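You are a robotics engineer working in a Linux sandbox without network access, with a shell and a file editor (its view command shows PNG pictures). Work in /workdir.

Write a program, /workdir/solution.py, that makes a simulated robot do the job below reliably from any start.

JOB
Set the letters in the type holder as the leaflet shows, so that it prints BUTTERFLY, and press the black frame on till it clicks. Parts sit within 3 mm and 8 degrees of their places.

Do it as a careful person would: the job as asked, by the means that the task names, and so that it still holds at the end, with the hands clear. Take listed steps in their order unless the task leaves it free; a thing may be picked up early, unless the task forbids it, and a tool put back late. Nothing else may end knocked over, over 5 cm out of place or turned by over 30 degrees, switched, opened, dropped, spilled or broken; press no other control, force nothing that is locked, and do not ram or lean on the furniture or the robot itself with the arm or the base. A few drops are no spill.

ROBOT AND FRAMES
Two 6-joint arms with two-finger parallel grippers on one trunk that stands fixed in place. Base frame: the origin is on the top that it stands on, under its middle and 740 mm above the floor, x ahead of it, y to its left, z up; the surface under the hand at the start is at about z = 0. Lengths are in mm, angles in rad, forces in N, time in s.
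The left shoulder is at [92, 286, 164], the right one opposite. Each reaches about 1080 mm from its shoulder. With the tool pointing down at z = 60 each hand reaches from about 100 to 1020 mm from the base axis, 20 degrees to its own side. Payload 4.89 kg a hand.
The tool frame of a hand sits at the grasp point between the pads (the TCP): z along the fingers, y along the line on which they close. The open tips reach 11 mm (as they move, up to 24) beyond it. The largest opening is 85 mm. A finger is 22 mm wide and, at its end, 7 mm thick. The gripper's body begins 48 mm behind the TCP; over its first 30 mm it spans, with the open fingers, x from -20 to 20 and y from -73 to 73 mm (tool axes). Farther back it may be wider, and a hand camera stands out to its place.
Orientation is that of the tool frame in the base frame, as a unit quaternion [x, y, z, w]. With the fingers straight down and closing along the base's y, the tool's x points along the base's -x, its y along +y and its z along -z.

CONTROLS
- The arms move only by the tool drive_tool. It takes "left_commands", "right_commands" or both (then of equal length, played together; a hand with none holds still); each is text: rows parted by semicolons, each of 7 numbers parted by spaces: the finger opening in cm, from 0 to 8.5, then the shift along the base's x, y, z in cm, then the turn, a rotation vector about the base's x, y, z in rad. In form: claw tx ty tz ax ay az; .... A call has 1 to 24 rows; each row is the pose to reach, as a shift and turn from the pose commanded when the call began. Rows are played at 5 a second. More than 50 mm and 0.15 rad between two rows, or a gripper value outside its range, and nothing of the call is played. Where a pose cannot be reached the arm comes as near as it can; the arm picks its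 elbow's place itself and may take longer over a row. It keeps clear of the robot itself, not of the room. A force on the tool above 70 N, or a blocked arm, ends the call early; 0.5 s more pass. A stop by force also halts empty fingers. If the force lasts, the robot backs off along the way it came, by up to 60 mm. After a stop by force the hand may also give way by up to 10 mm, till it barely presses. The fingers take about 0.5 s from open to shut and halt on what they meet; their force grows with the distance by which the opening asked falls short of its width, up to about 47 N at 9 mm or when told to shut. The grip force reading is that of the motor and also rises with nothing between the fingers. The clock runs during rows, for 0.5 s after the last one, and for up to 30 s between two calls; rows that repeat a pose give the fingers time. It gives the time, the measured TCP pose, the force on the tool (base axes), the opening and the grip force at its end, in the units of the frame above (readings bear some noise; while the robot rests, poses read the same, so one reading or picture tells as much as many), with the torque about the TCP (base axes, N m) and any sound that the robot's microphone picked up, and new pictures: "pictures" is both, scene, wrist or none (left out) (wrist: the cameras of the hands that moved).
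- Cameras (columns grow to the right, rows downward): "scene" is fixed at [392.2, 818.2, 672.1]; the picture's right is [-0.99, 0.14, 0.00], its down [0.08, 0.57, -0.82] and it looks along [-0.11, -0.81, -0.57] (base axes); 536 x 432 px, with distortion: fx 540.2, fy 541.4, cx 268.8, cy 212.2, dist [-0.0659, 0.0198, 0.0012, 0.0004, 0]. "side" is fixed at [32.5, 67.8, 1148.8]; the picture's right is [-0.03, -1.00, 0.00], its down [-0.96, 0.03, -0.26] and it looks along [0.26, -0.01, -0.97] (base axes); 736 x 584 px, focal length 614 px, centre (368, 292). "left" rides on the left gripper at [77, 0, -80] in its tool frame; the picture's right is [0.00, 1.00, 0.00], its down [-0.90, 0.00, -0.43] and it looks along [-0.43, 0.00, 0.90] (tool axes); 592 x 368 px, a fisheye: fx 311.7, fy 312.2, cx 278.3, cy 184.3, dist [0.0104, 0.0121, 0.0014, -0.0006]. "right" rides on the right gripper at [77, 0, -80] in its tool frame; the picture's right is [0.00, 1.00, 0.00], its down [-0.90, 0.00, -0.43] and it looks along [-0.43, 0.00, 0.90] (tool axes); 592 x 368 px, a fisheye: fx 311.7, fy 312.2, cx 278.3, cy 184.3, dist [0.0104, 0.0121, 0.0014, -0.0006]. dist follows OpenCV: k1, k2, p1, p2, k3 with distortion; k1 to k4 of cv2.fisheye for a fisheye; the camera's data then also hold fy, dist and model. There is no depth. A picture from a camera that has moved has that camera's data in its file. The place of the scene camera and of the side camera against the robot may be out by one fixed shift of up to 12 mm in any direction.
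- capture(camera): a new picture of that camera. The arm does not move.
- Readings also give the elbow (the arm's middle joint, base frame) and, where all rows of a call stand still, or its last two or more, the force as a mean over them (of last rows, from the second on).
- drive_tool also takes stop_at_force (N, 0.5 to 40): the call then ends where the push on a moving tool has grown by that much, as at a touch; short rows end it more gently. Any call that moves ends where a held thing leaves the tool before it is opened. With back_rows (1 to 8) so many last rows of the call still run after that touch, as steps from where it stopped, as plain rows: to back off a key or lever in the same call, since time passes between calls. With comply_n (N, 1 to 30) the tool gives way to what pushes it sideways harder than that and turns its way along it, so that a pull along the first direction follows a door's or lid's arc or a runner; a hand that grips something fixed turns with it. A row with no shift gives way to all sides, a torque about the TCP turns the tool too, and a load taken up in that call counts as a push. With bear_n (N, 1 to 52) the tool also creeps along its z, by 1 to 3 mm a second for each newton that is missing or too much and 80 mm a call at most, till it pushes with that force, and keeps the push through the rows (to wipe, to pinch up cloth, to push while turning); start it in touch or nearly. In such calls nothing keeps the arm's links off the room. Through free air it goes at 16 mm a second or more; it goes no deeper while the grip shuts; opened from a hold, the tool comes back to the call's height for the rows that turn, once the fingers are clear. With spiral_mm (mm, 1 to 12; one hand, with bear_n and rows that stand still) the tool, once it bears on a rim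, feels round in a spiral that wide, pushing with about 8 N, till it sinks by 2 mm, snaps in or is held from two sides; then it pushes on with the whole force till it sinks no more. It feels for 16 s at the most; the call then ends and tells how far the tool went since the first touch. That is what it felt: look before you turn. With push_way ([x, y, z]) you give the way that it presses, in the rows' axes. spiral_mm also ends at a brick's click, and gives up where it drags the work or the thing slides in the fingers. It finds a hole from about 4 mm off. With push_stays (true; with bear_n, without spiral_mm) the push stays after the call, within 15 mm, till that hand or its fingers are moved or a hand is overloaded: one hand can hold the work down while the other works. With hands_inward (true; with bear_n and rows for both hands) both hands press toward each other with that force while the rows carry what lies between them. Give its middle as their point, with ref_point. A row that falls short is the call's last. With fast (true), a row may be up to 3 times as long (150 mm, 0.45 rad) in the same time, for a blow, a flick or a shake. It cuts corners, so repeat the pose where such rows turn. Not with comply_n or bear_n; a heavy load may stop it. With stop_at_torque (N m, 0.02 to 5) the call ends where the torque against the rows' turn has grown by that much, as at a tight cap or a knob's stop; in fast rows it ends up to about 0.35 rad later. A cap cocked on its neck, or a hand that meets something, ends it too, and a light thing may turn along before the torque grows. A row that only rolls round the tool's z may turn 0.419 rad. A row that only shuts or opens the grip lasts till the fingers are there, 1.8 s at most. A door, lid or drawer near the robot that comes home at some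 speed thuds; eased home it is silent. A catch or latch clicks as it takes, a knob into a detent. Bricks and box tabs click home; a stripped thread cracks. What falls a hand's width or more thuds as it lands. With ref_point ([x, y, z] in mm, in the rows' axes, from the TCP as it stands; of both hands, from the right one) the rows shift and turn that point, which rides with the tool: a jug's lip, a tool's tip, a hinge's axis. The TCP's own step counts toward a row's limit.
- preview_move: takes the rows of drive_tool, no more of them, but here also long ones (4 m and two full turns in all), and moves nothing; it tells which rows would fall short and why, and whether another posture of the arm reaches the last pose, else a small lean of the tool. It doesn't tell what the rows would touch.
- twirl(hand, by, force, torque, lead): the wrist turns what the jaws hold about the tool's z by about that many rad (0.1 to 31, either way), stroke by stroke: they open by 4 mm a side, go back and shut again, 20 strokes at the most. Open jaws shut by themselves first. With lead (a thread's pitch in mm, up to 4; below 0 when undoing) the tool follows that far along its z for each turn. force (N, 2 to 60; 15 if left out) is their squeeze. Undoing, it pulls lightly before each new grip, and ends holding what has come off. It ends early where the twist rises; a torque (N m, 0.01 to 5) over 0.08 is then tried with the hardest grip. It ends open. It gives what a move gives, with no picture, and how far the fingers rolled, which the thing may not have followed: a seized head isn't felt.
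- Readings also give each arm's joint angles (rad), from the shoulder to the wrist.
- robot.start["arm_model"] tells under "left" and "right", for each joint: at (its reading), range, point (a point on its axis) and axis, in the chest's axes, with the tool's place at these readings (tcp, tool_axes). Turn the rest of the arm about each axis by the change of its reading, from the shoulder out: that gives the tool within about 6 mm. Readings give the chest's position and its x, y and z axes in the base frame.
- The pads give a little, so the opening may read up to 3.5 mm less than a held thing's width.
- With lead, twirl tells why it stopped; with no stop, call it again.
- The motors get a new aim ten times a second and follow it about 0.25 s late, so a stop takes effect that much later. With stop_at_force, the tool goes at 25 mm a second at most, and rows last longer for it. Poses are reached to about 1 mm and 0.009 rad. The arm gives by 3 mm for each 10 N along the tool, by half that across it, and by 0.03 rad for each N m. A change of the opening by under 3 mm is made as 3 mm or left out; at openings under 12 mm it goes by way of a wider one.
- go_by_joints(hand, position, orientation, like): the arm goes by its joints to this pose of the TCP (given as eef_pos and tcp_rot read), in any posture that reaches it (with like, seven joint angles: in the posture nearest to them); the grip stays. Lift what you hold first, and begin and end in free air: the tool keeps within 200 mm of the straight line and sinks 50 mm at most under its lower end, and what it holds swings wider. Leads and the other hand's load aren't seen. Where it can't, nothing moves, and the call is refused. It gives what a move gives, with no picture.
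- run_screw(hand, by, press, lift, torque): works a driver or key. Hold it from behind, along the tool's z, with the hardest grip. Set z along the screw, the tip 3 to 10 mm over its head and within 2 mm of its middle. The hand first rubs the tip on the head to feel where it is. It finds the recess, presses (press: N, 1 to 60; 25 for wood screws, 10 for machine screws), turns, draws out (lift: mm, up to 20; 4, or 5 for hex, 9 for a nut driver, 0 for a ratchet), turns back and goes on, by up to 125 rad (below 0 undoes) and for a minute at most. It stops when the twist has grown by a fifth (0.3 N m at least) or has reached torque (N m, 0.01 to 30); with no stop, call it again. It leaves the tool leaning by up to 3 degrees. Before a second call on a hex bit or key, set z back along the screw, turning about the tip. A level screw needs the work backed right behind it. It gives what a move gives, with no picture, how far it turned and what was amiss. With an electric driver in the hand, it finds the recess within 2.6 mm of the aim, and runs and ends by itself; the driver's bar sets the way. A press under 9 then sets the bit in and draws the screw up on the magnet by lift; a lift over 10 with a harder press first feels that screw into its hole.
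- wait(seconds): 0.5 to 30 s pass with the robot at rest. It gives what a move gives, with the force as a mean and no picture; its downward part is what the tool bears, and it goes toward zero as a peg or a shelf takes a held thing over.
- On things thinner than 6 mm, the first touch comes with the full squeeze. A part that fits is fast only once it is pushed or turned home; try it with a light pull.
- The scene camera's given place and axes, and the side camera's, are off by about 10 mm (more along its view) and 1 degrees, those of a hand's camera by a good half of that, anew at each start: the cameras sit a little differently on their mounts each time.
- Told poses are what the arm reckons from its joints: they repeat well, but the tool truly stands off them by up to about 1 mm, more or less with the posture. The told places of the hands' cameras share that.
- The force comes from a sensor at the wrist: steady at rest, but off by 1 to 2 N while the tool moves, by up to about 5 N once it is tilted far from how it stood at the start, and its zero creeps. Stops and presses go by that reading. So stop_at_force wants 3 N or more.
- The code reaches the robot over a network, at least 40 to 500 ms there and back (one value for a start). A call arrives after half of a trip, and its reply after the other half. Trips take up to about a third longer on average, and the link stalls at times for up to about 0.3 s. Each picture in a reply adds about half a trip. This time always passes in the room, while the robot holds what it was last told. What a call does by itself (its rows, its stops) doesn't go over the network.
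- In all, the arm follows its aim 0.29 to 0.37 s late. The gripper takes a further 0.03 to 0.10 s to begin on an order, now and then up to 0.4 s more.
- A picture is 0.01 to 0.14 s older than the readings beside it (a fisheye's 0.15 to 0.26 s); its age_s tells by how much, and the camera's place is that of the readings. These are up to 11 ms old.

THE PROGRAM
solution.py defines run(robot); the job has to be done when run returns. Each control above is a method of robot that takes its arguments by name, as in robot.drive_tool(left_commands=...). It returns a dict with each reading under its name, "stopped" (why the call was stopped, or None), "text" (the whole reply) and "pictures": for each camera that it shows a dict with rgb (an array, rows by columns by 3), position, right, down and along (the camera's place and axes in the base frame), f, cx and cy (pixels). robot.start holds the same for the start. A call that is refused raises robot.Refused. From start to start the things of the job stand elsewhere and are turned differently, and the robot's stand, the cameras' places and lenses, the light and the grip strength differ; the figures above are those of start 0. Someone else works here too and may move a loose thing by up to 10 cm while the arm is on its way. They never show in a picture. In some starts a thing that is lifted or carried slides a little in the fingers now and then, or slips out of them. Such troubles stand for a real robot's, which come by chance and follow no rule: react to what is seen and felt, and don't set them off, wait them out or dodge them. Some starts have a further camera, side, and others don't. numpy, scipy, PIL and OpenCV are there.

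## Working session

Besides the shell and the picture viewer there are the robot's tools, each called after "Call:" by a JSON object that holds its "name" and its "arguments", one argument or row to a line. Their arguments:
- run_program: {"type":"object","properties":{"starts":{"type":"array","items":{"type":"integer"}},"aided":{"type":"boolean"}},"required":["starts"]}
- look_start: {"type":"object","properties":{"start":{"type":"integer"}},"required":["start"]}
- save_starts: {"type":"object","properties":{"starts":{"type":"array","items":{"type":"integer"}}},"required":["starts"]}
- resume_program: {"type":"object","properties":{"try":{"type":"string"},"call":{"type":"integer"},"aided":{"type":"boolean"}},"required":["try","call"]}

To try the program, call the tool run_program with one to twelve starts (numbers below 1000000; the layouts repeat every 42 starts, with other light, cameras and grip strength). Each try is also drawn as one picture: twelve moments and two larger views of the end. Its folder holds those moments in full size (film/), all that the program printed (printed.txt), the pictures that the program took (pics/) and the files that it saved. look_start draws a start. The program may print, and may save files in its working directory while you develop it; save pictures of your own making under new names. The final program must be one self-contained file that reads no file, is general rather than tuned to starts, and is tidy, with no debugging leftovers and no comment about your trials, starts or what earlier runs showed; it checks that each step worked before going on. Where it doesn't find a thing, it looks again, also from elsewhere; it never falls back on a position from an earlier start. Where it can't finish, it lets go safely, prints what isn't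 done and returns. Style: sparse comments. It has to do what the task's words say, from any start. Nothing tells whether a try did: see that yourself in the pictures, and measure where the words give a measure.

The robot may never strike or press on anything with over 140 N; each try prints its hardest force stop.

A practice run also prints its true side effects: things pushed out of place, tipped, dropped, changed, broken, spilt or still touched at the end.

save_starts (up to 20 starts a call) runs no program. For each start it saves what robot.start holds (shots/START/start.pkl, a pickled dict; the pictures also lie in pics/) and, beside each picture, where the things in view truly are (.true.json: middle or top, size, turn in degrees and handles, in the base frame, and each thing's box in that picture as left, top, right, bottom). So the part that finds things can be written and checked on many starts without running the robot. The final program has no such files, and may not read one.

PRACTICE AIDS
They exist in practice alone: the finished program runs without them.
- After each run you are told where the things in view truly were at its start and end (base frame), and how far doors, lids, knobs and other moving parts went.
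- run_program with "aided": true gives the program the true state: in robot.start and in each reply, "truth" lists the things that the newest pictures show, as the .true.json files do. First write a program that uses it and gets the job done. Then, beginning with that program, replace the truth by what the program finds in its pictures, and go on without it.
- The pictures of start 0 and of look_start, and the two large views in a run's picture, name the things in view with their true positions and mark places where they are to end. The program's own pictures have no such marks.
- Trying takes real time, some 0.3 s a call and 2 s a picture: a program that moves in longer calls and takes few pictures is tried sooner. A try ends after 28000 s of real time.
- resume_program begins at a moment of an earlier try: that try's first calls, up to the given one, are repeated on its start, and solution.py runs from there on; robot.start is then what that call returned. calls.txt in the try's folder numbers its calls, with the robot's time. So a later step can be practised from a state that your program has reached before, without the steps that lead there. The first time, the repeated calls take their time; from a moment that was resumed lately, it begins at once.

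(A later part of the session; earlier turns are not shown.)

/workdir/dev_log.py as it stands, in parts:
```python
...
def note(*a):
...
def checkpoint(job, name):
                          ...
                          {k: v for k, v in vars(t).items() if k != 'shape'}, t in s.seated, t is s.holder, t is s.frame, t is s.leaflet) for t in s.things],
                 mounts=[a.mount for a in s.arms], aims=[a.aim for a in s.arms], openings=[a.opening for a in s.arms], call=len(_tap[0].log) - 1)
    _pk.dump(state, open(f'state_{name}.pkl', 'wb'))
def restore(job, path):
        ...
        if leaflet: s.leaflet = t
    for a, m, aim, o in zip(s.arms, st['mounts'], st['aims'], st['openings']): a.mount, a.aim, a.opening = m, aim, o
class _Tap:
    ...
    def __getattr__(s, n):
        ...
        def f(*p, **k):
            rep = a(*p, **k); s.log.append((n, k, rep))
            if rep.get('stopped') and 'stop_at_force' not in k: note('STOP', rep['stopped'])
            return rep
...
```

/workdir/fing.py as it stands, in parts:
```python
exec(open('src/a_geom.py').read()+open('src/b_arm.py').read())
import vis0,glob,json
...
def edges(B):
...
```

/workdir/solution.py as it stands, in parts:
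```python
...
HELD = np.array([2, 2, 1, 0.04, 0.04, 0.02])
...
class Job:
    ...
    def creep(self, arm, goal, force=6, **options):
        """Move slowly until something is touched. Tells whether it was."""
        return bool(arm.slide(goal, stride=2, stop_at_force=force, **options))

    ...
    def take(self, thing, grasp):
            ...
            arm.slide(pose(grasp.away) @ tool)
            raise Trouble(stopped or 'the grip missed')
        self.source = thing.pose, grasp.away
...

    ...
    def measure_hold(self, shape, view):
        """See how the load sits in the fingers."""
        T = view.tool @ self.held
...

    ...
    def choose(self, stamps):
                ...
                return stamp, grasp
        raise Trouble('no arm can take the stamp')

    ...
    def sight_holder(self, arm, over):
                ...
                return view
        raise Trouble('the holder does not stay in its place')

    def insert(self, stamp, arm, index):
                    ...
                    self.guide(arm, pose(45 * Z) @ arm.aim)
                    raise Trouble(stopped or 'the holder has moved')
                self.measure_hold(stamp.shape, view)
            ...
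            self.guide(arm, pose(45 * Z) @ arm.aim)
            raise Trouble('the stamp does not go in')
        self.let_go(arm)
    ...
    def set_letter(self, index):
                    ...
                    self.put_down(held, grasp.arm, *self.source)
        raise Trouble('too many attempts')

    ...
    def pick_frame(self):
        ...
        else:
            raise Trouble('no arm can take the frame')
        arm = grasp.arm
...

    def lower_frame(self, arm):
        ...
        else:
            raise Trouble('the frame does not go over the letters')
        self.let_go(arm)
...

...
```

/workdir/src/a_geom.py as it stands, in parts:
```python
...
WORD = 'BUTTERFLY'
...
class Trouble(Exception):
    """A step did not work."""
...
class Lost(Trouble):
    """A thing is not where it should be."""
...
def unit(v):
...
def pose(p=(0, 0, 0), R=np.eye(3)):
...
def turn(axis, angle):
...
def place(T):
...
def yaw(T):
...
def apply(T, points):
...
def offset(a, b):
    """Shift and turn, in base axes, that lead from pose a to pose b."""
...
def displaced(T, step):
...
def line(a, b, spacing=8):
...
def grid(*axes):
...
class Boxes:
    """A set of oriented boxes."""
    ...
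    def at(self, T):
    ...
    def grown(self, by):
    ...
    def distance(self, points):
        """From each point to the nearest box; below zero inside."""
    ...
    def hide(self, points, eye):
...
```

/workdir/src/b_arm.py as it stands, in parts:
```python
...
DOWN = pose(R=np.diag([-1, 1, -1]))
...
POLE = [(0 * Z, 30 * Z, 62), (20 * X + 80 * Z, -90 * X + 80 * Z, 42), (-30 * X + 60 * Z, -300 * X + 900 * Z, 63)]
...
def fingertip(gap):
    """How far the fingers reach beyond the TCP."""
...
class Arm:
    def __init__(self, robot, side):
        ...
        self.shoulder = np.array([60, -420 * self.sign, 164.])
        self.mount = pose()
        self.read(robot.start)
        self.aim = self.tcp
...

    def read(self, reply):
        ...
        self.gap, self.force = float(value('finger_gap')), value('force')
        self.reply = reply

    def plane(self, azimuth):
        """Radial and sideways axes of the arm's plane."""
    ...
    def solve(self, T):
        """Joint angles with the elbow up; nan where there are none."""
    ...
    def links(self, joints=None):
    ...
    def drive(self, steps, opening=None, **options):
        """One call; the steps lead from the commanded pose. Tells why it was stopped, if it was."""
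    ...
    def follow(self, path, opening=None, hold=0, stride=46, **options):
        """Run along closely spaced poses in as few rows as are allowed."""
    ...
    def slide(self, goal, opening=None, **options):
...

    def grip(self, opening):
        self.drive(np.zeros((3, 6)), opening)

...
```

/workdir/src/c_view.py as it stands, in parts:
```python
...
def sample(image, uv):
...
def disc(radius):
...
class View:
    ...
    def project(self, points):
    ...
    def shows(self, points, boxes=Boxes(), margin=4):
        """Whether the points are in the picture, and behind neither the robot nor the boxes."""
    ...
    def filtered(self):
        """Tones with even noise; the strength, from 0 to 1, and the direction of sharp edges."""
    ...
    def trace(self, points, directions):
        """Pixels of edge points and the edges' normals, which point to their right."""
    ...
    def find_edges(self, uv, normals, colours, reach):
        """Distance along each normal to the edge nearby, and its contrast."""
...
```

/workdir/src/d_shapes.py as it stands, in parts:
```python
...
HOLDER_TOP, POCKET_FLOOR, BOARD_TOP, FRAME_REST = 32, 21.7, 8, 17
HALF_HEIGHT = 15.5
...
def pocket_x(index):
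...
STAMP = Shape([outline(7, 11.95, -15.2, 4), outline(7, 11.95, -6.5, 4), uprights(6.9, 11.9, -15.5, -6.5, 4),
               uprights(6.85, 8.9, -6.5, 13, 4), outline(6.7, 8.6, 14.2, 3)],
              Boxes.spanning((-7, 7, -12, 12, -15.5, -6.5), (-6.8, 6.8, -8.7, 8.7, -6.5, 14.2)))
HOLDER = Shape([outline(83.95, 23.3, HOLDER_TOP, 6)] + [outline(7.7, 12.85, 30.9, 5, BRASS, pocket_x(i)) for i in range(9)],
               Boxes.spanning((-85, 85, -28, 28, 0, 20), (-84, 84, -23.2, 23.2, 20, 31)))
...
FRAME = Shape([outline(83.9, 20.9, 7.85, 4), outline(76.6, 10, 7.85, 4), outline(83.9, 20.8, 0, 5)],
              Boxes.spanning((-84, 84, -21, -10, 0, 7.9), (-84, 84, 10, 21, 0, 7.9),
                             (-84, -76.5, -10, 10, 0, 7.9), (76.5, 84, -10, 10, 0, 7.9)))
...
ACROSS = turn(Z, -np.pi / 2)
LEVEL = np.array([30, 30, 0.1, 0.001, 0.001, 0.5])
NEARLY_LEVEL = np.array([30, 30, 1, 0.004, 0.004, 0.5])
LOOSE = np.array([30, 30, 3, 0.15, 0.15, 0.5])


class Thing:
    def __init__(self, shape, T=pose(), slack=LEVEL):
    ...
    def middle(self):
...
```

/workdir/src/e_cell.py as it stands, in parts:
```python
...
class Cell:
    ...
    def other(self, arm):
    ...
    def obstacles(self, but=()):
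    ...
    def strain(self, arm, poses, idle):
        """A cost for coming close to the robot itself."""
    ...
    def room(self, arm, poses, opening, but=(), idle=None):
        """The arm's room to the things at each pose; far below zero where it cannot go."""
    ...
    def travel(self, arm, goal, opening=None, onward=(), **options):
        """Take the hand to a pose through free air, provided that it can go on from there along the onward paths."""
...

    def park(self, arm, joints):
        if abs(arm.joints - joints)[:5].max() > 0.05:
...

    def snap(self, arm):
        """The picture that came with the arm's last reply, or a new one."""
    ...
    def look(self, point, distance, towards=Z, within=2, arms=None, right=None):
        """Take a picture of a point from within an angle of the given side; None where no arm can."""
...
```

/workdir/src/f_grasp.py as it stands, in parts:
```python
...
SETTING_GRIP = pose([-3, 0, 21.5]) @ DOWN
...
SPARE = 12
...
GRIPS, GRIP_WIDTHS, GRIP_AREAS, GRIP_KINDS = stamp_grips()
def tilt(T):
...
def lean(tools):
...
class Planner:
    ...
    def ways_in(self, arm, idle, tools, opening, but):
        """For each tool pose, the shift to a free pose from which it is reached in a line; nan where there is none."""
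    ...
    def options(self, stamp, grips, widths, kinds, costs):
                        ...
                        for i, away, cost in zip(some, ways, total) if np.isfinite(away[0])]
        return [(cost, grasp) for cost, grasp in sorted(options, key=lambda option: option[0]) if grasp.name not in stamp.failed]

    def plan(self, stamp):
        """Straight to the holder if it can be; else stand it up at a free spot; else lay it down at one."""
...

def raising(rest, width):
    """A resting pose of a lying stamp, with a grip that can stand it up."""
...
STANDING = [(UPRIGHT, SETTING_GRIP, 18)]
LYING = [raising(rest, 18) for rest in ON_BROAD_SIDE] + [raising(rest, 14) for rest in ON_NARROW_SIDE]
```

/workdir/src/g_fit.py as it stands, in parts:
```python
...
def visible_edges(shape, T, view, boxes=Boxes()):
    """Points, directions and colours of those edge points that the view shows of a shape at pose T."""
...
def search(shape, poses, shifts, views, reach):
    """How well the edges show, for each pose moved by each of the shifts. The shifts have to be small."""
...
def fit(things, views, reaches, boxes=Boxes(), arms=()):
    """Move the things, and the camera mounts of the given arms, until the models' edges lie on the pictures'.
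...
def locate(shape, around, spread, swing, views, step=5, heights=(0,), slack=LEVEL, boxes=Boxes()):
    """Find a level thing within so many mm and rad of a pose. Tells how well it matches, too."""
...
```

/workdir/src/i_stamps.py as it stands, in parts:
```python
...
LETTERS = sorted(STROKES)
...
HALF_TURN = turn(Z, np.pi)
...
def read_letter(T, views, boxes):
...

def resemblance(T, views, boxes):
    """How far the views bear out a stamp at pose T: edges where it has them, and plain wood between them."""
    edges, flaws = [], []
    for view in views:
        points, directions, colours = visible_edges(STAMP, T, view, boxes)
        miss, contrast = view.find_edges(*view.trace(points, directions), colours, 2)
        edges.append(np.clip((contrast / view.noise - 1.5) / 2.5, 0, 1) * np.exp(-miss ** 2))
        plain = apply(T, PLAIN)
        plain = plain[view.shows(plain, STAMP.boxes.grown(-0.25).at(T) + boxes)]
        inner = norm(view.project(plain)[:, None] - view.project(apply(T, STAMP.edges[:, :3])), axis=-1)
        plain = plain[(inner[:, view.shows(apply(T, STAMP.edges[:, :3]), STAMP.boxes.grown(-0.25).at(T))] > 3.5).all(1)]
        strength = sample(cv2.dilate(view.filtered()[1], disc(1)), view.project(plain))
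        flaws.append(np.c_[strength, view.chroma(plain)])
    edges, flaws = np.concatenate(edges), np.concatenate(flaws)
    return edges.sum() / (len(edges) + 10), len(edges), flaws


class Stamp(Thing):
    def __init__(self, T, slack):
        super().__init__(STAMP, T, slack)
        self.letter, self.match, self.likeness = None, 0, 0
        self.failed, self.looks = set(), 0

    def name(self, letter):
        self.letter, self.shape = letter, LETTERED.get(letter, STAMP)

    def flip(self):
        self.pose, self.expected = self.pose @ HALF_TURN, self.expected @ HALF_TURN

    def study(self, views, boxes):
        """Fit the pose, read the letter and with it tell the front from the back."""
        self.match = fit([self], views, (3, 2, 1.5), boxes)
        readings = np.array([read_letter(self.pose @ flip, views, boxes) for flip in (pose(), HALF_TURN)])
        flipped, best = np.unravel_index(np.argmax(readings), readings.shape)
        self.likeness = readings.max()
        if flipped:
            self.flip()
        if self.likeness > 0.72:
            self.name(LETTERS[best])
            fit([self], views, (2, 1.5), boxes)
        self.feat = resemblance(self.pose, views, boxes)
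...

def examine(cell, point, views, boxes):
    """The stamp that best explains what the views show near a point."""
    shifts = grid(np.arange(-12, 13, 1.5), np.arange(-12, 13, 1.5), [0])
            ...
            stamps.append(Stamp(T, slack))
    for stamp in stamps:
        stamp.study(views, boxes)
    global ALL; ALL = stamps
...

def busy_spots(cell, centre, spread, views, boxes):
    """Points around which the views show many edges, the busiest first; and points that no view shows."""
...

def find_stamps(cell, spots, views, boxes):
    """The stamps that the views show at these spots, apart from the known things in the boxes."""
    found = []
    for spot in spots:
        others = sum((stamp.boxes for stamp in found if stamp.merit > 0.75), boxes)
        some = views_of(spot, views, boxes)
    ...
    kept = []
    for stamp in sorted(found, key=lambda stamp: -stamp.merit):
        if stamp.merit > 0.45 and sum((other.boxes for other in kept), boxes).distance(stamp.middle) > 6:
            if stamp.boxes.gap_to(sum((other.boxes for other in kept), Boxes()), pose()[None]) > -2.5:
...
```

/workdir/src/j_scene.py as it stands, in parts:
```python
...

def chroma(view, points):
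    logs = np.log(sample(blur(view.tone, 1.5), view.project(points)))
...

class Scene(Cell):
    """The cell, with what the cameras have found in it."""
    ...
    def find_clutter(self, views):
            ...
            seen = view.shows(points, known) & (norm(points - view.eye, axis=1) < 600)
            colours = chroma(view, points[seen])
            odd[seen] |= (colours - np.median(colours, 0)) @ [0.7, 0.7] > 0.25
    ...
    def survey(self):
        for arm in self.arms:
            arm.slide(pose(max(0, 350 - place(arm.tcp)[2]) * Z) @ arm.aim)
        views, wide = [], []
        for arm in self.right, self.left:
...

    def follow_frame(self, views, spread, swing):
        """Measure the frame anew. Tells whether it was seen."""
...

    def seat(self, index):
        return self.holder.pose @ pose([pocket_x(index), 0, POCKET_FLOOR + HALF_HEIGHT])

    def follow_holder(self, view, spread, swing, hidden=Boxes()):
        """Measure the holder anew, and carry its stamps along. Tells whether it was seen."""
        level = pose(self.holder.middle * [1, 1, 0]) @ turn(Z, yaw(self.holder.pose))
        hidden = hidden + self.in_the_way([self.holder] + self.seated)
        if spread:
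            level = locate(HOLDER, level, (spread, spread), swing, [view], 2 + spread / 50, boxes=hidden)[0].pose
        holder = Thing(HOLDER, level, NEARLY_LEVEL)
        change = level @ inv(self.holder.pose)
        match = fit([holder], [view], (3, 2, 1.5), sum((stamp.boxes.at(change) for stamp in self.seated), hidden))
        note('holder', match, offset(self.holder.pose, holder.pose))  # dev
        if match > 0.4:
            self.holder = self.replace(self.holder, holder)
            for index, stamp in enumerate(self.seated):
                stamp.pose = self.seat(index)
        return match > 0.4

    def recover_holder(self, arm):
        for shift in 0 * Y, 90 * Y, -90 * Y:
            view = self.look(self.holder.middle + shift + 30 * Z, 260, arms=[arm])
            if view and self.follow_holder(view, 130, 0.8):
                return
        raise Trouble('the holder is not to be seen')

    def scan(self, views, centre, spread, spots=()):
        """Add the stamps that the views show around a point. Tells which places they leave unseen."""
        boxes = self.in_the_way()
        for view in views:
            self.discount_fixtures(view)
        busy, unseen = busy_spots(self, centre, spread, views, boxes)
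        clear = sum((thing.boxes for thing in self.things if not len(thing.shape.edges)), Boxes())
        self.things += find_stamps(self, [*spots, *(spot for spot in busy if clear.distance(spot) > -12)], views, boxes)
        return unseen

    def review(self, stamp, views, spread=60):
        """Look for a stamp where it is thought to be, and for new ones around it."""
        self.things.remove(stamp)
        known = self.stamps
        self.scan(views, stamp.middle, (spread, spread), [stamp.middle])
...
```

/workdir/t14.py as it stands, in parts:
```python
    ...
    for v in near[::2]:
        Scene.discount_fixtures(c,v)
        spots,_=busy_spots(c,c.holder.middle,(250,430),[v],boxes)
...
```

```bash
cd /workdir; python3 - <<'E'
p='src/i_stamps.py'; s=open(p).read()
a=s.index("def resemblance"); b=s.index("RESTS = ")
s=s[:a]+'''def resemblance(T, views, boxes):
    """How far the views bear out a stamp at pose T: edges where it has them, and plain wood between them."""
    hits, count, flaws = 0, 10, []
    body, rim = STAMP.boxes.grown(-0.25).at(T), apply(T, STAMP.edges[:, :3])
    for view in views:
        points, directions, colours = visible_edges(STAMP, T, view, boxes)
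        miss, contrast = view.find_edges(*view.trace(points, directions), colours, 2)
        facing = rim[~body.hide(rim, view.eye)]
        hits += np.clip((contrast / view.noise - 1.5) / 2.5, 0, 1) @ np.exp(-miss ** 2)
        count += (2 * len(points) + len(facing)) / 3
        plain = apply(T, PLAIN)
        inner = norm(view.project(plain)[:, None] - view.project(facing), axis=-1).min(1) > 3.5
        plain = plain[inner & view.shows(plain, body + boxes)]
        strength = sample(cv2.dilate(view.filtered()[1], disc(1)), view.project(plain))
        flaws += list(0.7 * np.maximum(strength - 0.05, 0) + 0.4 * (view.chroma(plain) @ [1, -1] < 0.15))
    return hits / count - sum(flaws) / (len(flaws) + 3)


class Stamp(Thing):
    def __init__(self, T, slack):
        super().__init__(STAMP, T, slack)
        self.letter, self.match, self.likeness, self.looks = None, 0, 0, 0

    def name(self, letter):
        self.letter, self.shape = letter, LETTERED.get(letter, STAMP)

    def flip(self):
        self.pose, self.expected = self.pose @ HALF_TURN, self.expected @ HALF_TURN

    def study(self, views, boxes):
        """Fit the pose, read the letter and with it tell the front from the back."""
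        fit([self], views, (3, 2, 1.5), boxes)
        readings = np.array([read_letter(self.pose @ flip, views, boxes) for flip in (pose(), HALF_TURN)])
        flipped, best = np.unravel_index(np.argmax(readings), readings.shape)
        self.likeness = readings.max()
        if flipped:
            self.flip()
        if self.likeness > 0.72:
            self.name(LETTERS[best])
            fit([self], views, (2, 1.5), boxes)
        self.match = resemblance(self.pose, views, boxes)

    @property
    def merit(self):
        return self.match + max(0, self.likeness - 0.65) - 0.04 * (self.slack is not LEVEL)

    def is_at(self, other, within=7):
        return norm(self.middle - other.middle) < within and self.pose[:3, 2] @ other.pose[:3, 2] > 0.85

    def inherit(self, earlier):
        """Keep what was learnt about the same stamp before."""
        self.failed, self.looks = earlier.failed, earlier.looks
        if earlier.letter and (not self.letter or self.likeness < min(0.8, earlier.likeness)):
            if self.pose[:3, 1] @ earlier.pose[:3, 1] < 0:
                self.flip()
            self.name(earlier.letter)
            self.likeness = earlier.likeness


'''+s[b:]
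s=s.replace('''def examine(cell, point, views, boxes):
    """The stamp that best explains what the views show near a point."""''','''def examine(cell, point, views, boxes, earlier=None):
    """The stamp that best explains what the views show near a point; in doubt, the one seen there earlier."""''')
a=s.index("    for stamp in stamps:\n        stamp.study"); b=s.index("def busy_spots")
s=s[:a]+'''    if earlier:
        stamps.append(Stamp(earlier.pose, earlier.slack))
    for stamp in stamps:
        stamp.study(views, boxes)
        stamp.match -= 0.3 * (boxes.distance(stamp.middle) < 4)
    return max(stamps, key=lambda stamp: stamp.merit + 0.05 * bool(earlier and stamp.is_at(earlier, 3)))


'''+s[b:]
s=s.replace('''def find_stamps(cell, spots, views, boxes):
    """The stamps that the views show at these spots, apart from the known things in the boxes."""
    found = []
''','''def find_stamps(cell, spots, views, boxes, earlier=None):
    """The stamps that the views show at these spots, apart from the known things in the boxes."""
    found = [examine(cell, earlier.middle, views, boxes, earlier)] if earlier else []
''')
s=s.replace("if stamp.merit > 0.75), boxes)","if stamp.merit > 0.6), boxes)")
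s=s.replace('''    for stamp in sorted(found, key=lambda stamp: -stamp.merit):
        if stamp.merit > 0.45 and sum((other.boxes for other in kept), boxes).distance(stamp.middle) > 6:''','''    merits = [stamp.merit + 0.08 * bool(earlier and stamp.is_at(earlier, 3)) for stamp in found]
    for merit, stamp in sorted(zip(merits, found), key=lambda pair: -pair[0]):
        if merit > 0.45 and sum((other.boxes for other in kept), boxes).distance(stamp.middle) > 6:''')
open(p,'w').write(s)

p='src/j_scene.py'; s=open(p).read()
a=s.index("def chroma("); b=s.index("class Scene")
s=s[:a]+s[b:]
s=s.replace("colours = chroma(view, points[seen])","colours = view.chroma(points[seen])")
a=s.index("    def follow_frame(")
s=s[:a]+'''    def seat(self, index):
        return self.holder.pose @ pose([pocket_x(index), 0, POCKET_FLOOR + HALF_HEIGHT])

    def frame_seat(self):
        return self.holder.pose @ pose(HOLDER_TOP * Z)

    def follow_holder(self, view, spread, swing, hidden=Boxes()):
        """Measure the holder anew, and carry its stamps along. Tells whether it was seen."""
        guesses = [pose(self.holder.middle * [1, 1, 0]) @ turn(Z, yaw(self.holder.pose))]
        hidden = hidden + self.in_the_way([self.holder] + self.seated)
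        if spread:
            guesses.append(locate(HOLDER, guesses[0], (spread, spread), swing, [view], 2 + spread / 50, boxes=hidden)[0].pose)
        best, least = None, 0.38
        for T in guesses:
            holder, change = Thing(HOLDER, T, NEARLY_LEVEL), T @ inv(self.holder.pose)
            match = fit([holder], [view], (3, 2, 1.5), sum((stamp.boxes.at(change) for stamp in self.seated), hidden))
            note('holder', match, offset(self.holder.pose, holder.pose))  # dev
            if match > least:
                best, least = holder, match + 0.03
        if best:
            self.holder = self.replace(self.holder, best)
            for index, stamp in enumerate(self.seated):
                stamp.pose = self.seat(index)
        return best is not None

    def recover_holder(self, arm):
        for shift in 0 * Y, 90 * Y, -90 * Y:
            view = self.look(self.holder.middle + shift + 30 * Z, 260, arms=[arm])
            if view and self.follow_holder(view, 130, 0.8):
                return
        raise Trouble('the holder is not to be seen')

    def follow_frame(self, views):
        """Measure the frame anew, close to where it is thought to be. Tells whether it was seen."""
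        frame, match = locate(FRAME, self.frame.pose, (12, 12), 0.05, views, 2, slack=self.frame.slack, boxes=self.in_the_way([self.frame]))
        note('frame', match, offset(self.frame.pose, frame.pose))  # dev
        if match > 0.4:
            frame.failed = self.frame.failed
            self.frame = self.replace(self.frame, frame)
        return match > 0.4

    def sight_frame(self, hint):
        """Find the frame where it was last seen, or else near the hint, or anywhere on that side."""
        if hint is None and self.frame:
            view = self.look(self.frame.middle, 230)
            if view and self.follow_frame([view]):
                return view
            hint = self.frame.middle
        self.frame = self.replace(self.frame, None)
        places = [] if hint is None else [hint, hint + 90 * Y, hint - 90 * Y]
        for point in places + list(self.holder.middle + grid([90, -90], [-280, -140, 0, 140], [0])):
            point = point * [1, 1, 0]
            view = self.look(point, 300)
            for _ in range(2):
                if view:
                    frame, match = locate(FRAME, pose(point) @ ACROSS, (126, 126), np.pi / 2, [view], 6, (4, 20, 42), ANYHOW)
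                    note('frame search', match, frame.middle)  # dev
                    if match > 0.3:
                        closer = self.look(frame.middle, 210)
                        if closer and fit([frame], [view, closer], (4, 3, 2, 2), self.in_the_way()) > 0.4:
                            self.frame = self.replace(None, self.settled(frame))
                            return closer
                break
        raise Trouble('the frame is not to be seen')

    def settled(self, frame):
        """A frame that was measured freely, put level at the height where it would lie, if it nearly does."""
        T = frame.pose @ HALF_TURN if frame.pose[:3, 0] @ self.holder.pose[:3, 0] < 0 else frame.pose
        for height in 0, BOARD_TOP, FRAME_REST, HOLDER_TOP:
            if abs(frame.middle[2] - height) < 2.5 and abs(T[2, 0]) < 0.02:
                return Thing(FRAME, pose([*frame.middle[:2], height]) @ turn(Z, yaw(T)))
        return Thing(FRAME, T, HELD)

    def scan(self, views, centre, spread, earlier=None):
        """Add the stamps that the views show around a point. Tells which places they leave unseen."""
        boxes = self.in_the_way()
        for view in views:
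            self.discount_fixtures(view)
        busy, unseen = busy_spots(self, centre, spread, views, boxes)
        clutter = sum((thing.boxes for thing in self.things if not len(thing.shape.edges)), Boxes())
        self.things += find_stamps(self, [spot for spot in busy if clutter.distance(spot) > -12], views, boxes, earlier)
        return unseen

    def review(self, stamp, view):
        """Look for a stamp where it is thought to be, and for new ones around it. Gives None if it is gone."""
        if not views_of(stamp.middle, [view], self.in_the_way([stamp])):
            return stamp
        self.things.remove(stamp)
        known = self.stamps
        self.scan([view], stamp.middle, (60, 60), stamp)
        for new in self.stamps:
            if new not in known and new.is_at(stamp):
                new.inherit(stamp)
                return new
        return None

    def inspect(self, stamp):
        """One more look at a stamp whose letter is in doubt: first from above, then at its rubber face."""
        stamp.looks += 1
        if stamp.looks == 1:
            view = self.look(stamp.middle, 160)
            if view:
                self.review(stamp, view)
        elif tilt(stamp.pose) < 2:
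            view = self.look(stamp.middle, 150, stamp.pose[:3, 2] + 0.8 * Z, 0.45)
            if view:
                again = Stamp(stamp.pose, stamp.slack)
                again.study([view], self.in_the_way([stamp]))
                if again.letter:
                    again.inherit(stamp)
                    self.replace(stamp, again)

    def search_at(self, point):
        view = self.look(point * [1, 1, 0] + 15 * Z, 235)
        if view:
            for stamp in self.stamps:
                if norm((stamp.middle - point)[:2]) < 110:
                    self.review(stamp, view)
            self.scan([view], point, (150, 150))
            self.unseen = self.unseen[(norm(self.unseen - point, axis=1) > 130) | ~view.shows(self.unseen, margin=15)]
        self.unseen = self.unseen[norm((self.unseen - point)[:, :2], axis=1) > 60]

    def blind_spot(self):
        """The middle of the largest patch of open table that no picture has shown."""
        points = self.unseen[::7]
        points = points[(points[:, 0] > 20) & (self.obstacles().distance(points) > 12)]
        for a, b, radius in POLE[:1] + self.left.links()[:1] + self.right.links()[:1]:
            points = points[norm((points - a)[:, :2], axis=1) > radius]
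        counts = (norm(points[:, None] - points, axis=-1) < 70).sum(1)
        return points[counts.argmax()] if counts.max(initial=0) > 8 else None

    def candidates(self, letter, hint):
        """Stamps that bear the letter, or may do so. The search goes on for as long as there are none."""
        places = [] if hint is None else [hint] + list(hint + grid([-90, 90], [-90, 90], [0]))
        tours = list(self.arms)
        for _ in range(60):
            named = [stamp for stamp in self.stamps if stamp.letter == letter]
            doubtful = [stamp for stamp in self.stamps if stamp.likeness < 0.8 and stamp.looks < 2]
            unread = [stamp for stamp in self.stamps if stamp.letter is None and stamp.match > 0.48 and tilt(stamp.pose) > 0.6]
            if named:
                return named
            elif len(places) > 4:
                self.search_at(places.pop(0))
            elif doubtful:
                self.inspect(max(doubtful, key=lambda stamp: stamp.merit - 0.1 * stamp.looks - bool(stamp.letter)))
            elif unread:
                return unread
            elif places:
                self.search_at(places.pop(0))
            elif self.blind_spot() is not None:
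                self.search_at(self.blind_spot())
            elif tours:
                arm = tours.pop()
                views = self.tour(arm)
                self.things = [thing for thing in self.things if thing not in self.stamps or not views_of(thing.middle, views, Boxes())]
                self.scan(views, self.holder.middle - 200 * arm.sign * Y, (330, 320))
            else:
                break
            note('search', letter, ' '.join('%s%d,%d:%.2f' % (s.letter or '?', *s.middle[:2], s.merit) for s in self.stamps if s.likeness < 0.85 or s.letter == letter))  # dev
        raise Trouble(f'no stamp {letter} is to be seen')
'''
s=s.replace('''            view = self.look(point, 300)
            for _ in range(2):
                if view:
                    frame, match = locate(FRAME, pose(point) @ ACROSS, (126, 126), np.pi / 2, [view], 6, (4, 20, 42), ANYHOW)
                    note('frame search', match, frame.middle)  # dev
                    if match > 0.3:
                        closer = self.look(frame.middle, 210)
                        if closer and fit([frame], [view, closer], (4, 3, 2, 2), self.in_the_way()) > 0.4:
                            self.frame = self.replace(None, self.settled(frame))
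                            return closer
                break
''','''            view = self.look(point, 300)
            if view:
                frame, match = locate(FRAME, pose(point) @ ACROSS, (126, 126), np.pi / 2, [view], 6, (4, 20, 42), ANYHOW)
                note('frame search', match, frame.middle)  # dev
                closer = match > 0.3 and self.look(frame.middle, 210)
                if closer and fit([frame], [view, closer], (4, 3, 2, 2), self.in_the_way()) > 0.4:
                    self.frame = self.replace(None, self.settled(frame))
                    return closer
''')
open(p,'w').write(s)

p='src/d_shapes.py'; s=open(p).read()
s=s.replace("LOOSE = np.array([30, 30, 3, 0.15, 0.15, 0.5])\n","LOOSE = np.array([30, 30, 3, 0.15, 0.15, 0.5])\nANYHOW = np.array([30, 30, 12, 0.1, 0.1, 0.5])\nHELD = np.array([2, 2, 1, 0.04, 0.04, 0.02])\n")
open(p,'w').write(s)

p='src/b_arm.py'; s=open(p).read()
s=s.replace("""        self.mount = pose()
        self.read""","""        self.mount, self.sounds = pose(), ''
        self.read""")
s=s.replace("""        self.reply = reply
""","""        self.reply = reply
        self.sounds += str(reply.get('heard', ''))
""")
s=s.replace("""    def grip(self, opening):""","""    def withdraw(self, shift, **options):
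        \"\"\"Move away from what the hand touches; losing that touch may end a call early.\"\"\"
        goal = pose(shift) @ self.aim
        return self.slide(goal, **options) and self.slide(goal, **options)

    def grip(self, opening):""")
open(p,'w').write(s)
E
cat > src/k_job.py <<'E'
# ---------------------------------------------------------------- the job

SQUEEZE = 9
FRAME_GRIP, FRAME_WIDTH, RAILS_GAP = pose(24 * Z) @ DOWN, 42, 25
NUDGES = [(0, 0), (-0.9, 0), (0.9, 0), (0, 0.9), (0, -0.9), (0, 0), (-1.5, 0.7), (1.5, -0.7), (-1.5, -0.7), (1.5, 0.7)]


class Job:
    def __init__(self, robot):
        self.scene = Scene(robot)
        self.planner = Planner(self.scene)
        self.arm = self.thing = self.held = self.width = self.source = None
        self.clicked = False

    # ---- holding things

    def creep(self, goal, force=6):
        """Move slowly until something is touched. Tells whether it was."""
        return self.checked(self.arm.slide(goal, stride=2, stop_at_force=force))

    def guide(self, goal, **options):
        """A straight move with a load that should touch nothing. Tells what stopped it, if anything did."""
        return self.checked(self.arm.slide(goal, stop_at_force=12, **options))

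    def carry(self, goal, **options):
        try:
            self.scene.travel(self.arm, goal, **options)
        except Trouble as trouble:
            self.checked(str(trouble))
            raise
        self.checked(None)

    def checked(self, stopped):
        """Make sure after a move that the load is still there."""
        if self.thing and stopped and 'left the tool' in stopped:
            note('left', self.arm.gap)  # dev
            self.arm.grip(self.arm.opening)
        if self.thing and self.arm.gap < self.width - 5:
            self.let_go()
            self.scene.rise(self.arm)
            raise Lost(place(self.arm.tcp))
        return stopped

    def approach(self, thing, grasp):
        """Bring the open hand near a thing, and take a picture."""
        scene, tool = self.scene, thing.pose @ grasp.grip
        self.arm, near = grasp.arm, pose(grasp.away) @ tool
        scene.park(scene.other(self.arm), grasp.idle)
        scene.travel(self.arm, near, grasp.width + SPARE, [line(near, tool)], hold=2, pictures='wrist')
        return scene.snap(self.arm)

    def take(self, thing, grasp):
        arm, tool = self.arm, thing.pose @ grasp.grip
        near = pose(0.7 * grasp.away) @ tool
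        stopped = arm.follow(np.concatenate([line(arm.aim, near), line(near, tool)]), stride=10, stop_at_force=8)
        if not stopped:
            arm.grip(grasp.width - SQUEEZE)
            note('gap', arm.gap)  # dev
        if stopped or abs(arm.gap - grasp.width + 1) > 3:
            arm.grip(grasp.width + SPARE)
            arm.withdraw(grasp.away)
            raise Trouble(stopped or 'the grip missed')
        self.scene.replace(thing, None)
        self.thing, self.width, self.source = thing, grasp.width, (thing.pose, grasp.away)
        self.hold(inv(grasp.grip))
        self.guide(pose(grasp.away) @ tool)

    def hold(self, T):
        self.held, self.scene.load = T, self.thing.shape.boxes.at(T)

    def let_go(self):
        self.thing, self.scene.load = None, Boxes()
        self.arm.grip(self.width + SPARE)

    def measure_hold(self, view):
        """See how the load sits in the fingers."""
        shape, T = self.thing.shape, view.tool @ self.held
        shifts = grid(np.arange(-8, 9), [0], np.arange(-5, 11)) @ view.tool[:3, :3].T
        poses = displaced(T, np.outer(np.linspace(-0.3, 0.3, 13), [0, 0, 0, *view.tool[:3, 1]]))
        scores = search(shape, poses, shifts, [view], 2) - 0.004 * norm(shifts, axis=1)
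        i, j = np.unravel_index(np.argmax(scores), scores.shape)
        guesses = [Thing(shape, T, HELD), Thing(shape, pose(shifts[j]) @ poses[i], HELD)]
        matches = [fit([guess], [view], (3, 2, 1.5)) for guess in guesses]
        best = int(matches[1] > matches[0] + 0.07)
        note('hold', np.array(matches), offset(T, guesses[best].pose))  # dev
        if matches[best] > 0.3:
            self.hold(inv(view.tool) @ guesses[best].pose)

    def put_down(self, stand, away):
        thing, arm = self.thing, self.arm
        self.carry(pose(away) @ stand @ inv(self.held), hold=2, pictures='wrist')
        self.measure_hold(self.scene.snap(arm))
        tool = stand @ inv(self.held)
        if not self.guide(pose(6 * unit(away)) @ tool):
            self.creep(pose(-4 * Z) @ tool, 4)
        note('put', place(arm.tcp) - place(tool))  # dev
        thing.pose = thing.expected = pose((place(arm.tcp) - place(tool)) * [1, 1, 0]) @ stand
        self.let_go()
        self.scene.things.append(thing)
        arm.withdraw(away)

    def put_back(self):
        """Return the load, if there is one, to where it came from."""
        if self.thing:
            try:
                self.put_down(*self.source)
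            except Lost:
                pass

    def sight_holder(self, over):
        """Bring the load over the holder, wherever that stands now, and see how it is held."""
        scene = self.scene
        for _ in range(3):
            before = scene.holder.middle
            self.carry(scene.holder.pose @ over @ inv(self.held), hold=2, pictures='wrist')
            view = scene.snap(self.arm)
            if not scene.follow_holder(view, 40, 0.1, scene.load.at(view.tool)):
                scene.recover_holder(self.arm)
            if norm(scene.holder.middle - before) < 8:
                return self.measure_hold(view)
        raise Trouble('the holder does not stay in its place')

    def lower(self, seat, nudge, clear):
        """Let the load down from the clear height onto its seat. Goes up again, and tells so, if it catches."""
        tool = seat @ pose([*nudge, 0]) @ inv(self.held)
        self.checked(self.arm.slide(pose(clear * Z) @ tool))
        self.creep(pose(-2 * Z) @ tool)
        note('down', nudge, place(inv(seat) @ self.arm.tcp @ self.held))  # dev
        if place(self.arm.tcp)[2] - place(tool)[2] < 4.5:
            return True
        self.checked(self.arm.slide(pose(clear * Z) @ tool))
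        return False

    def hover(self, seat, height):
        """Go level, and then down, to a height over a seat. Tells what stopped it, if anything did."""
        goal = pose(height * Z) @ seat @ inv(self.held)
        self.checked(self.arm.slide(pose(max(0, place(self.arm.aim)[2] - place(goal)[2]) * Z) @ goal))
        return self.guide(goal, hold=2, pictures='wrist')

    # ---- the stamps

    def pick(self, stamp, grasp):
        """Take a stamp after a last look at it, unless that look calls for a new plan."""
        seen = self.scene.review(stamp, self.approach(stamp, grasp))
        if seen is None:
            raise Lost(stamp.middle)
        change = offset(stamp.pose, seen.pose)
        note('seen', seen.letter, seen.match, seen.likeness, change)  # dev
        if seen.letter == stamp.letter and norm(change[3:]) < 0.25:
            tool = seen.pose @ grasp.grip
            if self.scene.room(self.arm, line(pose(grasp.away) @ tool, tool), grasp.width + SPARE, [seen]).min() > 0.5:
                self.take(seen, grasp)
            elif norm(change[:3]) < 1:
                raise Trouble('no room for the fingers')

    def insert(self, index):
        scene, arm, stamp = self.scene, self.arm, self.thing
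        self.sight_holder(pose([pocket_x(max(index, 4)), 0, 82]))
        for nudge in NUDGES:
            if nudge == (0, 0):
                stopped = self.hover(scene.seat(index), 15)
                view = scene.snap(arm)
                if stopped or not scene.follow_holder(view, 0, 0, scene.load.at(view.tool)):
                    self.guide(pose(45 * Z) @ arm.aim)
                    raise Trouble(stopped or 'the holder has moved')
                self.measure_hold(view)
            if self.lower(scene.seat(index), nudge, 13):
                break
        else:
            self.guide(pose(45 * Z) @ arm.aim)
            raise Trouble('the stamp does not go in')
        self.let_go()
        arm.withdraw(55 * Z, hold=2, pictures='wrist')
        view = scene.snap(arm)
        scene.follow_holder(view, 0, 0, stamp.shape.boxes.at(scene.seat(index)))
        if not self.sits(index, view) and not self.sits(index, scene.look(place(scene.seat(index)), 150)):
            raise Lost(place(scene.seat(index)))
        stamp.pose = scene.seat(index)
        scene.seated.append(stamp)
        scene.things.append(stamp)

    def sits(self, index, view):
        """Whether the view shows the right letter, the right way round, in a pocket."""
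        seat = self.scene.seat(index)
        stamp = Stamp(seat, HELD)
        if view:
            stamp.study([view], self.scene.in_the_way(self.scene.seated[index:index + 1]))
        miss = offset(seat, stamp.pose)
        note('sits', stamp.letter, stamp.match, stamp.likeness, miss)  # dev
        return stamp.letter == WORD[index] and norm(miss[:3]) < 3 and norm(miss[3:]) < 0.14

    def advance(self, stamps, index):
        """Set one of the stamps, or bring it a step closer to that."""
        for stamp in sorted(stamps, key=lambda stamp: (len(stamp.failed), tilt(stamp.pose) > 0.6, -stamp.merit)):
            for grasp in self.planner.plans(stamp):
                note('>', WORD[index], stamp.letter, stamp.middle, round(np.degrees(tilt(stamp.pose))), grasp.name, grasp.stand is not None and place(grasp.stand))  # dev
                try:
                    self.pick(stamp, grasp)
                    if self.thing and grasp.stand is None:
                        self.insert(index)
                    elif self.thing:
                        self.put_down(grasp.stand, grasp.stand_away)
                        stamp.failed.clear()
                    return
                except Lost:
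                    raise
                except Trouble as trouble:
                    note('trouble', trouble)  # dev
                    stamp.failed.add(grasp.name)
                    if self.thing or stamp not in self.scene.things:
                        return self.put_back()
        raise Trouble('no arm can take the stamp')

    def set_letter(self, index):
        hint = None
        for _ in range(20):
            stamps, hint = self.scene.candidates(WORD[index], hint), None
            try:
                self.advance(stamps, index)
            except Lost as lost:
                note('lost', lost.where)  # dev
                hint = lost.where
            if len(self.scene.seated) > index:
                return
        raise Trouble('too many attempts')

    # ---- the frame

    def pick_frame(self, hint):
        scene = self.scene
        first = scene.sight_frame(hint)
        grips = np.array([FRAME_GRIP, HALF_TURN @ FRAME_GRIP])
        for grasp in self.planner.options(scene.frame, grips, np.full(2, FRAME_WIDTH), [0, 1], np.zeros(2)):
            if scene.strain(grasp.arm, scene.frame_seat()[None] @ grasp.grip, grasp.idle) < 1.5:
                note('> frame', scene.frame.middle, yaw(scene.frame.pose), grasp.name)  # dev
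                try:
                    view = self.approach(scene.frame, grasp)
                except NoWay:
                    continue
                if not scene.follow_frame([view] if scene.frame.slack is LEVEL else [first, view]):
                    raise Lost(scene.frame.middle)
                return self.take(scene.frame, grasp)
        raise Trouble('no arm can take the frame')

    def lower_frame(self):
        scene, frame = self.scene, self.thing
        for nudge in NUDGES:
            if nudge == (0, 0):
                self.sight_holder(pose([0, -55, 75]))
                self.hover(scene.frame_seat(), 25)
                self.arm.sounds = ''
            if self.lower(scene.frame_seat(), nudge, 24):
                frame.pose = scene.frame_seat()
                scene.things.append(frame)
                return self.let_go()
        raise Trouble('the frame does not go over the letters')

    def press_frame(self):
        """Press on both rails with the fingertips, harder and harder, until it clicks."""
        arm = self.arm
        above = self.scene.frame_seat() @ pose((14 + fingertip(RAILS_GAP)) * Z) @ pose(R=self.held[:3, :3].T)
        arm.withdraw(16 * Z)
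        arm.grip(RAILS_GAP)
        for along in 0, 40, -40, 0:
            tool = above @ pose(along * X)
            arm.slide(tool)
            self.creep(pose(-10 * Z) @ tool)
            for force in 20, 35, 52:
                if not self.clicked:
                    arm.drive(np.zeros((8, 6)), bear_n=force)
                    self.clicked = 'snap' in arm.sounds or 'click' in arm.sounds
                    note('press', force, place(arm.tcp), arm.force, arm.sounds)  # dev
            arm.withdraw(10 * Z)
            if self.clicked:
                return

    def fit_frame(self):
        hint = None
        for _ in range(6):
            try:
                self.pick_frame(hint)
                hint = None
                self.lower_frame()
                self.press_frame()
            except Lost as lost:
                note('lost', lost.where)  # dev
                hint = lost.where
            except Trouble as trouble:
                note('trouble', trouble)  # dev
                self.put_back()
            if self.clicked:
                return
        raise Trouble('the frame does not click on')

    # ---- the whole

    def work(self):
        self.scene.survey()
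        note('survey', self.scene.holder.middle, self.scene.frame and self.scene.frame.middle, self.scene.leaflet in self.scene.things, ''.join(s.letter or '?' for s in self.scene.stamps))  # dev
        checkpoint(self, 's')  # dev
        for index in range(len(WORD)):
            self.set_letter(index)
            checkpoint(self, index)  # dev
        self.fit_frame()

    def leave(self):
        """Put down what is still held, and lift both hands clear."""
        try:
            self.put_back()
        except Trouble:
            self.creep(pose(-place(self.arm.aim)[2] * Z) @ self.arm.aim, 4)
            self.let_go()
        for arm in self.scene.arms:
            self.scene.rise(arm, 220)


def run(robot):
    job = Job(robot)
    try:
        job.work()
    except (Trouble, robot.Refused) as trouble:
        missing = WORD[len(job.scene.seated):]
        print(f'Not done ({trouble}): ' + (f'the letters {missing} are not set, and ' if missing else '') + 'the frame is not on.')
    else:
        print(f'{WORD} is set, and the frame has clicked on.')
    job.leave()
E
python3 - <<'E'
p='/workdir/src/e_cell.py'; s=open(p).read()
s=s.replace("    def park(self",'''    def rise(self, arm, height=120):
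        if place(arm.aim)[2] < height:
            arm.withdraw((height - place(arm.aim)[2]) * Z)

    def park(self''')
open(p,'w').write(s)
p='/workdir/src/j_scene.py'; s=open(p).read()
s=s.replace("            arm.slide(pose(max(0, 350 - place(arm.tcp)[2]) * Z) @ arm.aim)\n","            self.rise(arm, 350)\n")
open(p,'w').write(s)
p='/workdir/src/f_grasp.py'; s=open(p).read()
s=s.replace("return [(cost, grasp) for cost, grasp in sorted(options, key=lambda option: option[0]) if grasp.name not in stamp.failed]",
"return [grasp for cost, grasp in sorted(options, key=lambda option: option[0]) if grasp.name not in stamp.failed]")
a=s.index("    def plan(self"); b=s.index("def raising")
s=s[:a]+'''    def plans(self, stamp):
        """Straight to the holder if it can be; else stand it up at a free spot; else lay it down at one."""
        if tilt(stamp.pose) < 0.6:
            yield from self.options(stamp, SETTING_GRIP[None], np.array([18]), [-1], np.zeros(1))
        best, cost = self.grips(stamp)
        options = self.options(stamp, GRIPS[best], GRIP_WIDTHS[best], GRIP_KINDS[best], cost)
        for rests in (STANDING, LYING) if options else ():
            stands, stand_cost = self.stands(stamp, rests)
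            for grasp in options:
                arm, tools = grasp.arm, stands @ grasp.grip
                some = np.flatnonzero(lean(tools) < 1.15)
                ways = self.ways_in(arm, grasp.idle, tools[some], grasp.width + SPARE, [stamp])
                some, ways = some[np.isfinite(ways[:, 0])], ways[np.isfinite(ways[:, 0])]
                if len(some) and grasp.name not in stamp.failed:
                    swing = abs(arm.solve(tools[some]) - arm.solve(stamp.pose @ grasp.grip)).max(-1)
                    j = np.argmin(stand_cost[arm][some] + 0.3 * swing + 2 * self.cell.strain(arm, tools[some], grasp.idle))
                    grasp.stand, grasp.stand_away = stands[some[j]], ways[j]
                    yield grasp


'''+s[b:]
open(p,'w').write(s)
p='/workdir/dev_log.py'; s=open(p).read()
s=s.replace("mounts=[a.mount","unseen=s.unseen, mounts=[a.mount").replace("    for a, m, aim, o in zip","    s.unseen = st.get('unseen', s.unseen)\n    for a, m, aim, o in zip")
s=s.replace("if rep.get('stopped') and 'stop_at_force' not in k: note('STOP', rep['stopped'])","if rep.get('stopped') and 'as much as was asked' not in rep['stopped']: note('STOP', rep['stopped'][:90])\n            if rep.get('heard'): note('HEARD', rep['heard'])\n            if 'out of reach' in rep.get('text', ''): note('SHORT', rep['text'].split('out of reach')[1][35:130])")
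open(p,'w').write(s)
E
bash build.sh; sed -i 's/Scene.discount_fixtures(c,v)/Scene.discount_fixtures(c,v)/; s/,\[(t.pose,t.match.*None))/))/' t14.py; bash par.sh t14.py; python3 t15.py | grep -v '^  '
```

```text
junk 481 [-0.27 -0.13  0.09  0.21  0.31  0.44  0.58]
up 69 64 [0.49 0.64 0.82 0.89 0.96 1.03 1.07] read 61 wrong 0
tilt 21 11 [0.48 0.49 0.53 0.67 0.77 0.82 0.83] read 15 wrong 0
broad 132 124 [0.39 0.48 0.59 0.64 0.7  0.81 0.9 ] read 19 wrong 0
narrow 37 36 [0.41 0.45 0.55 0.8  0.88 0.97 0.98] read 26 wrong 0
```

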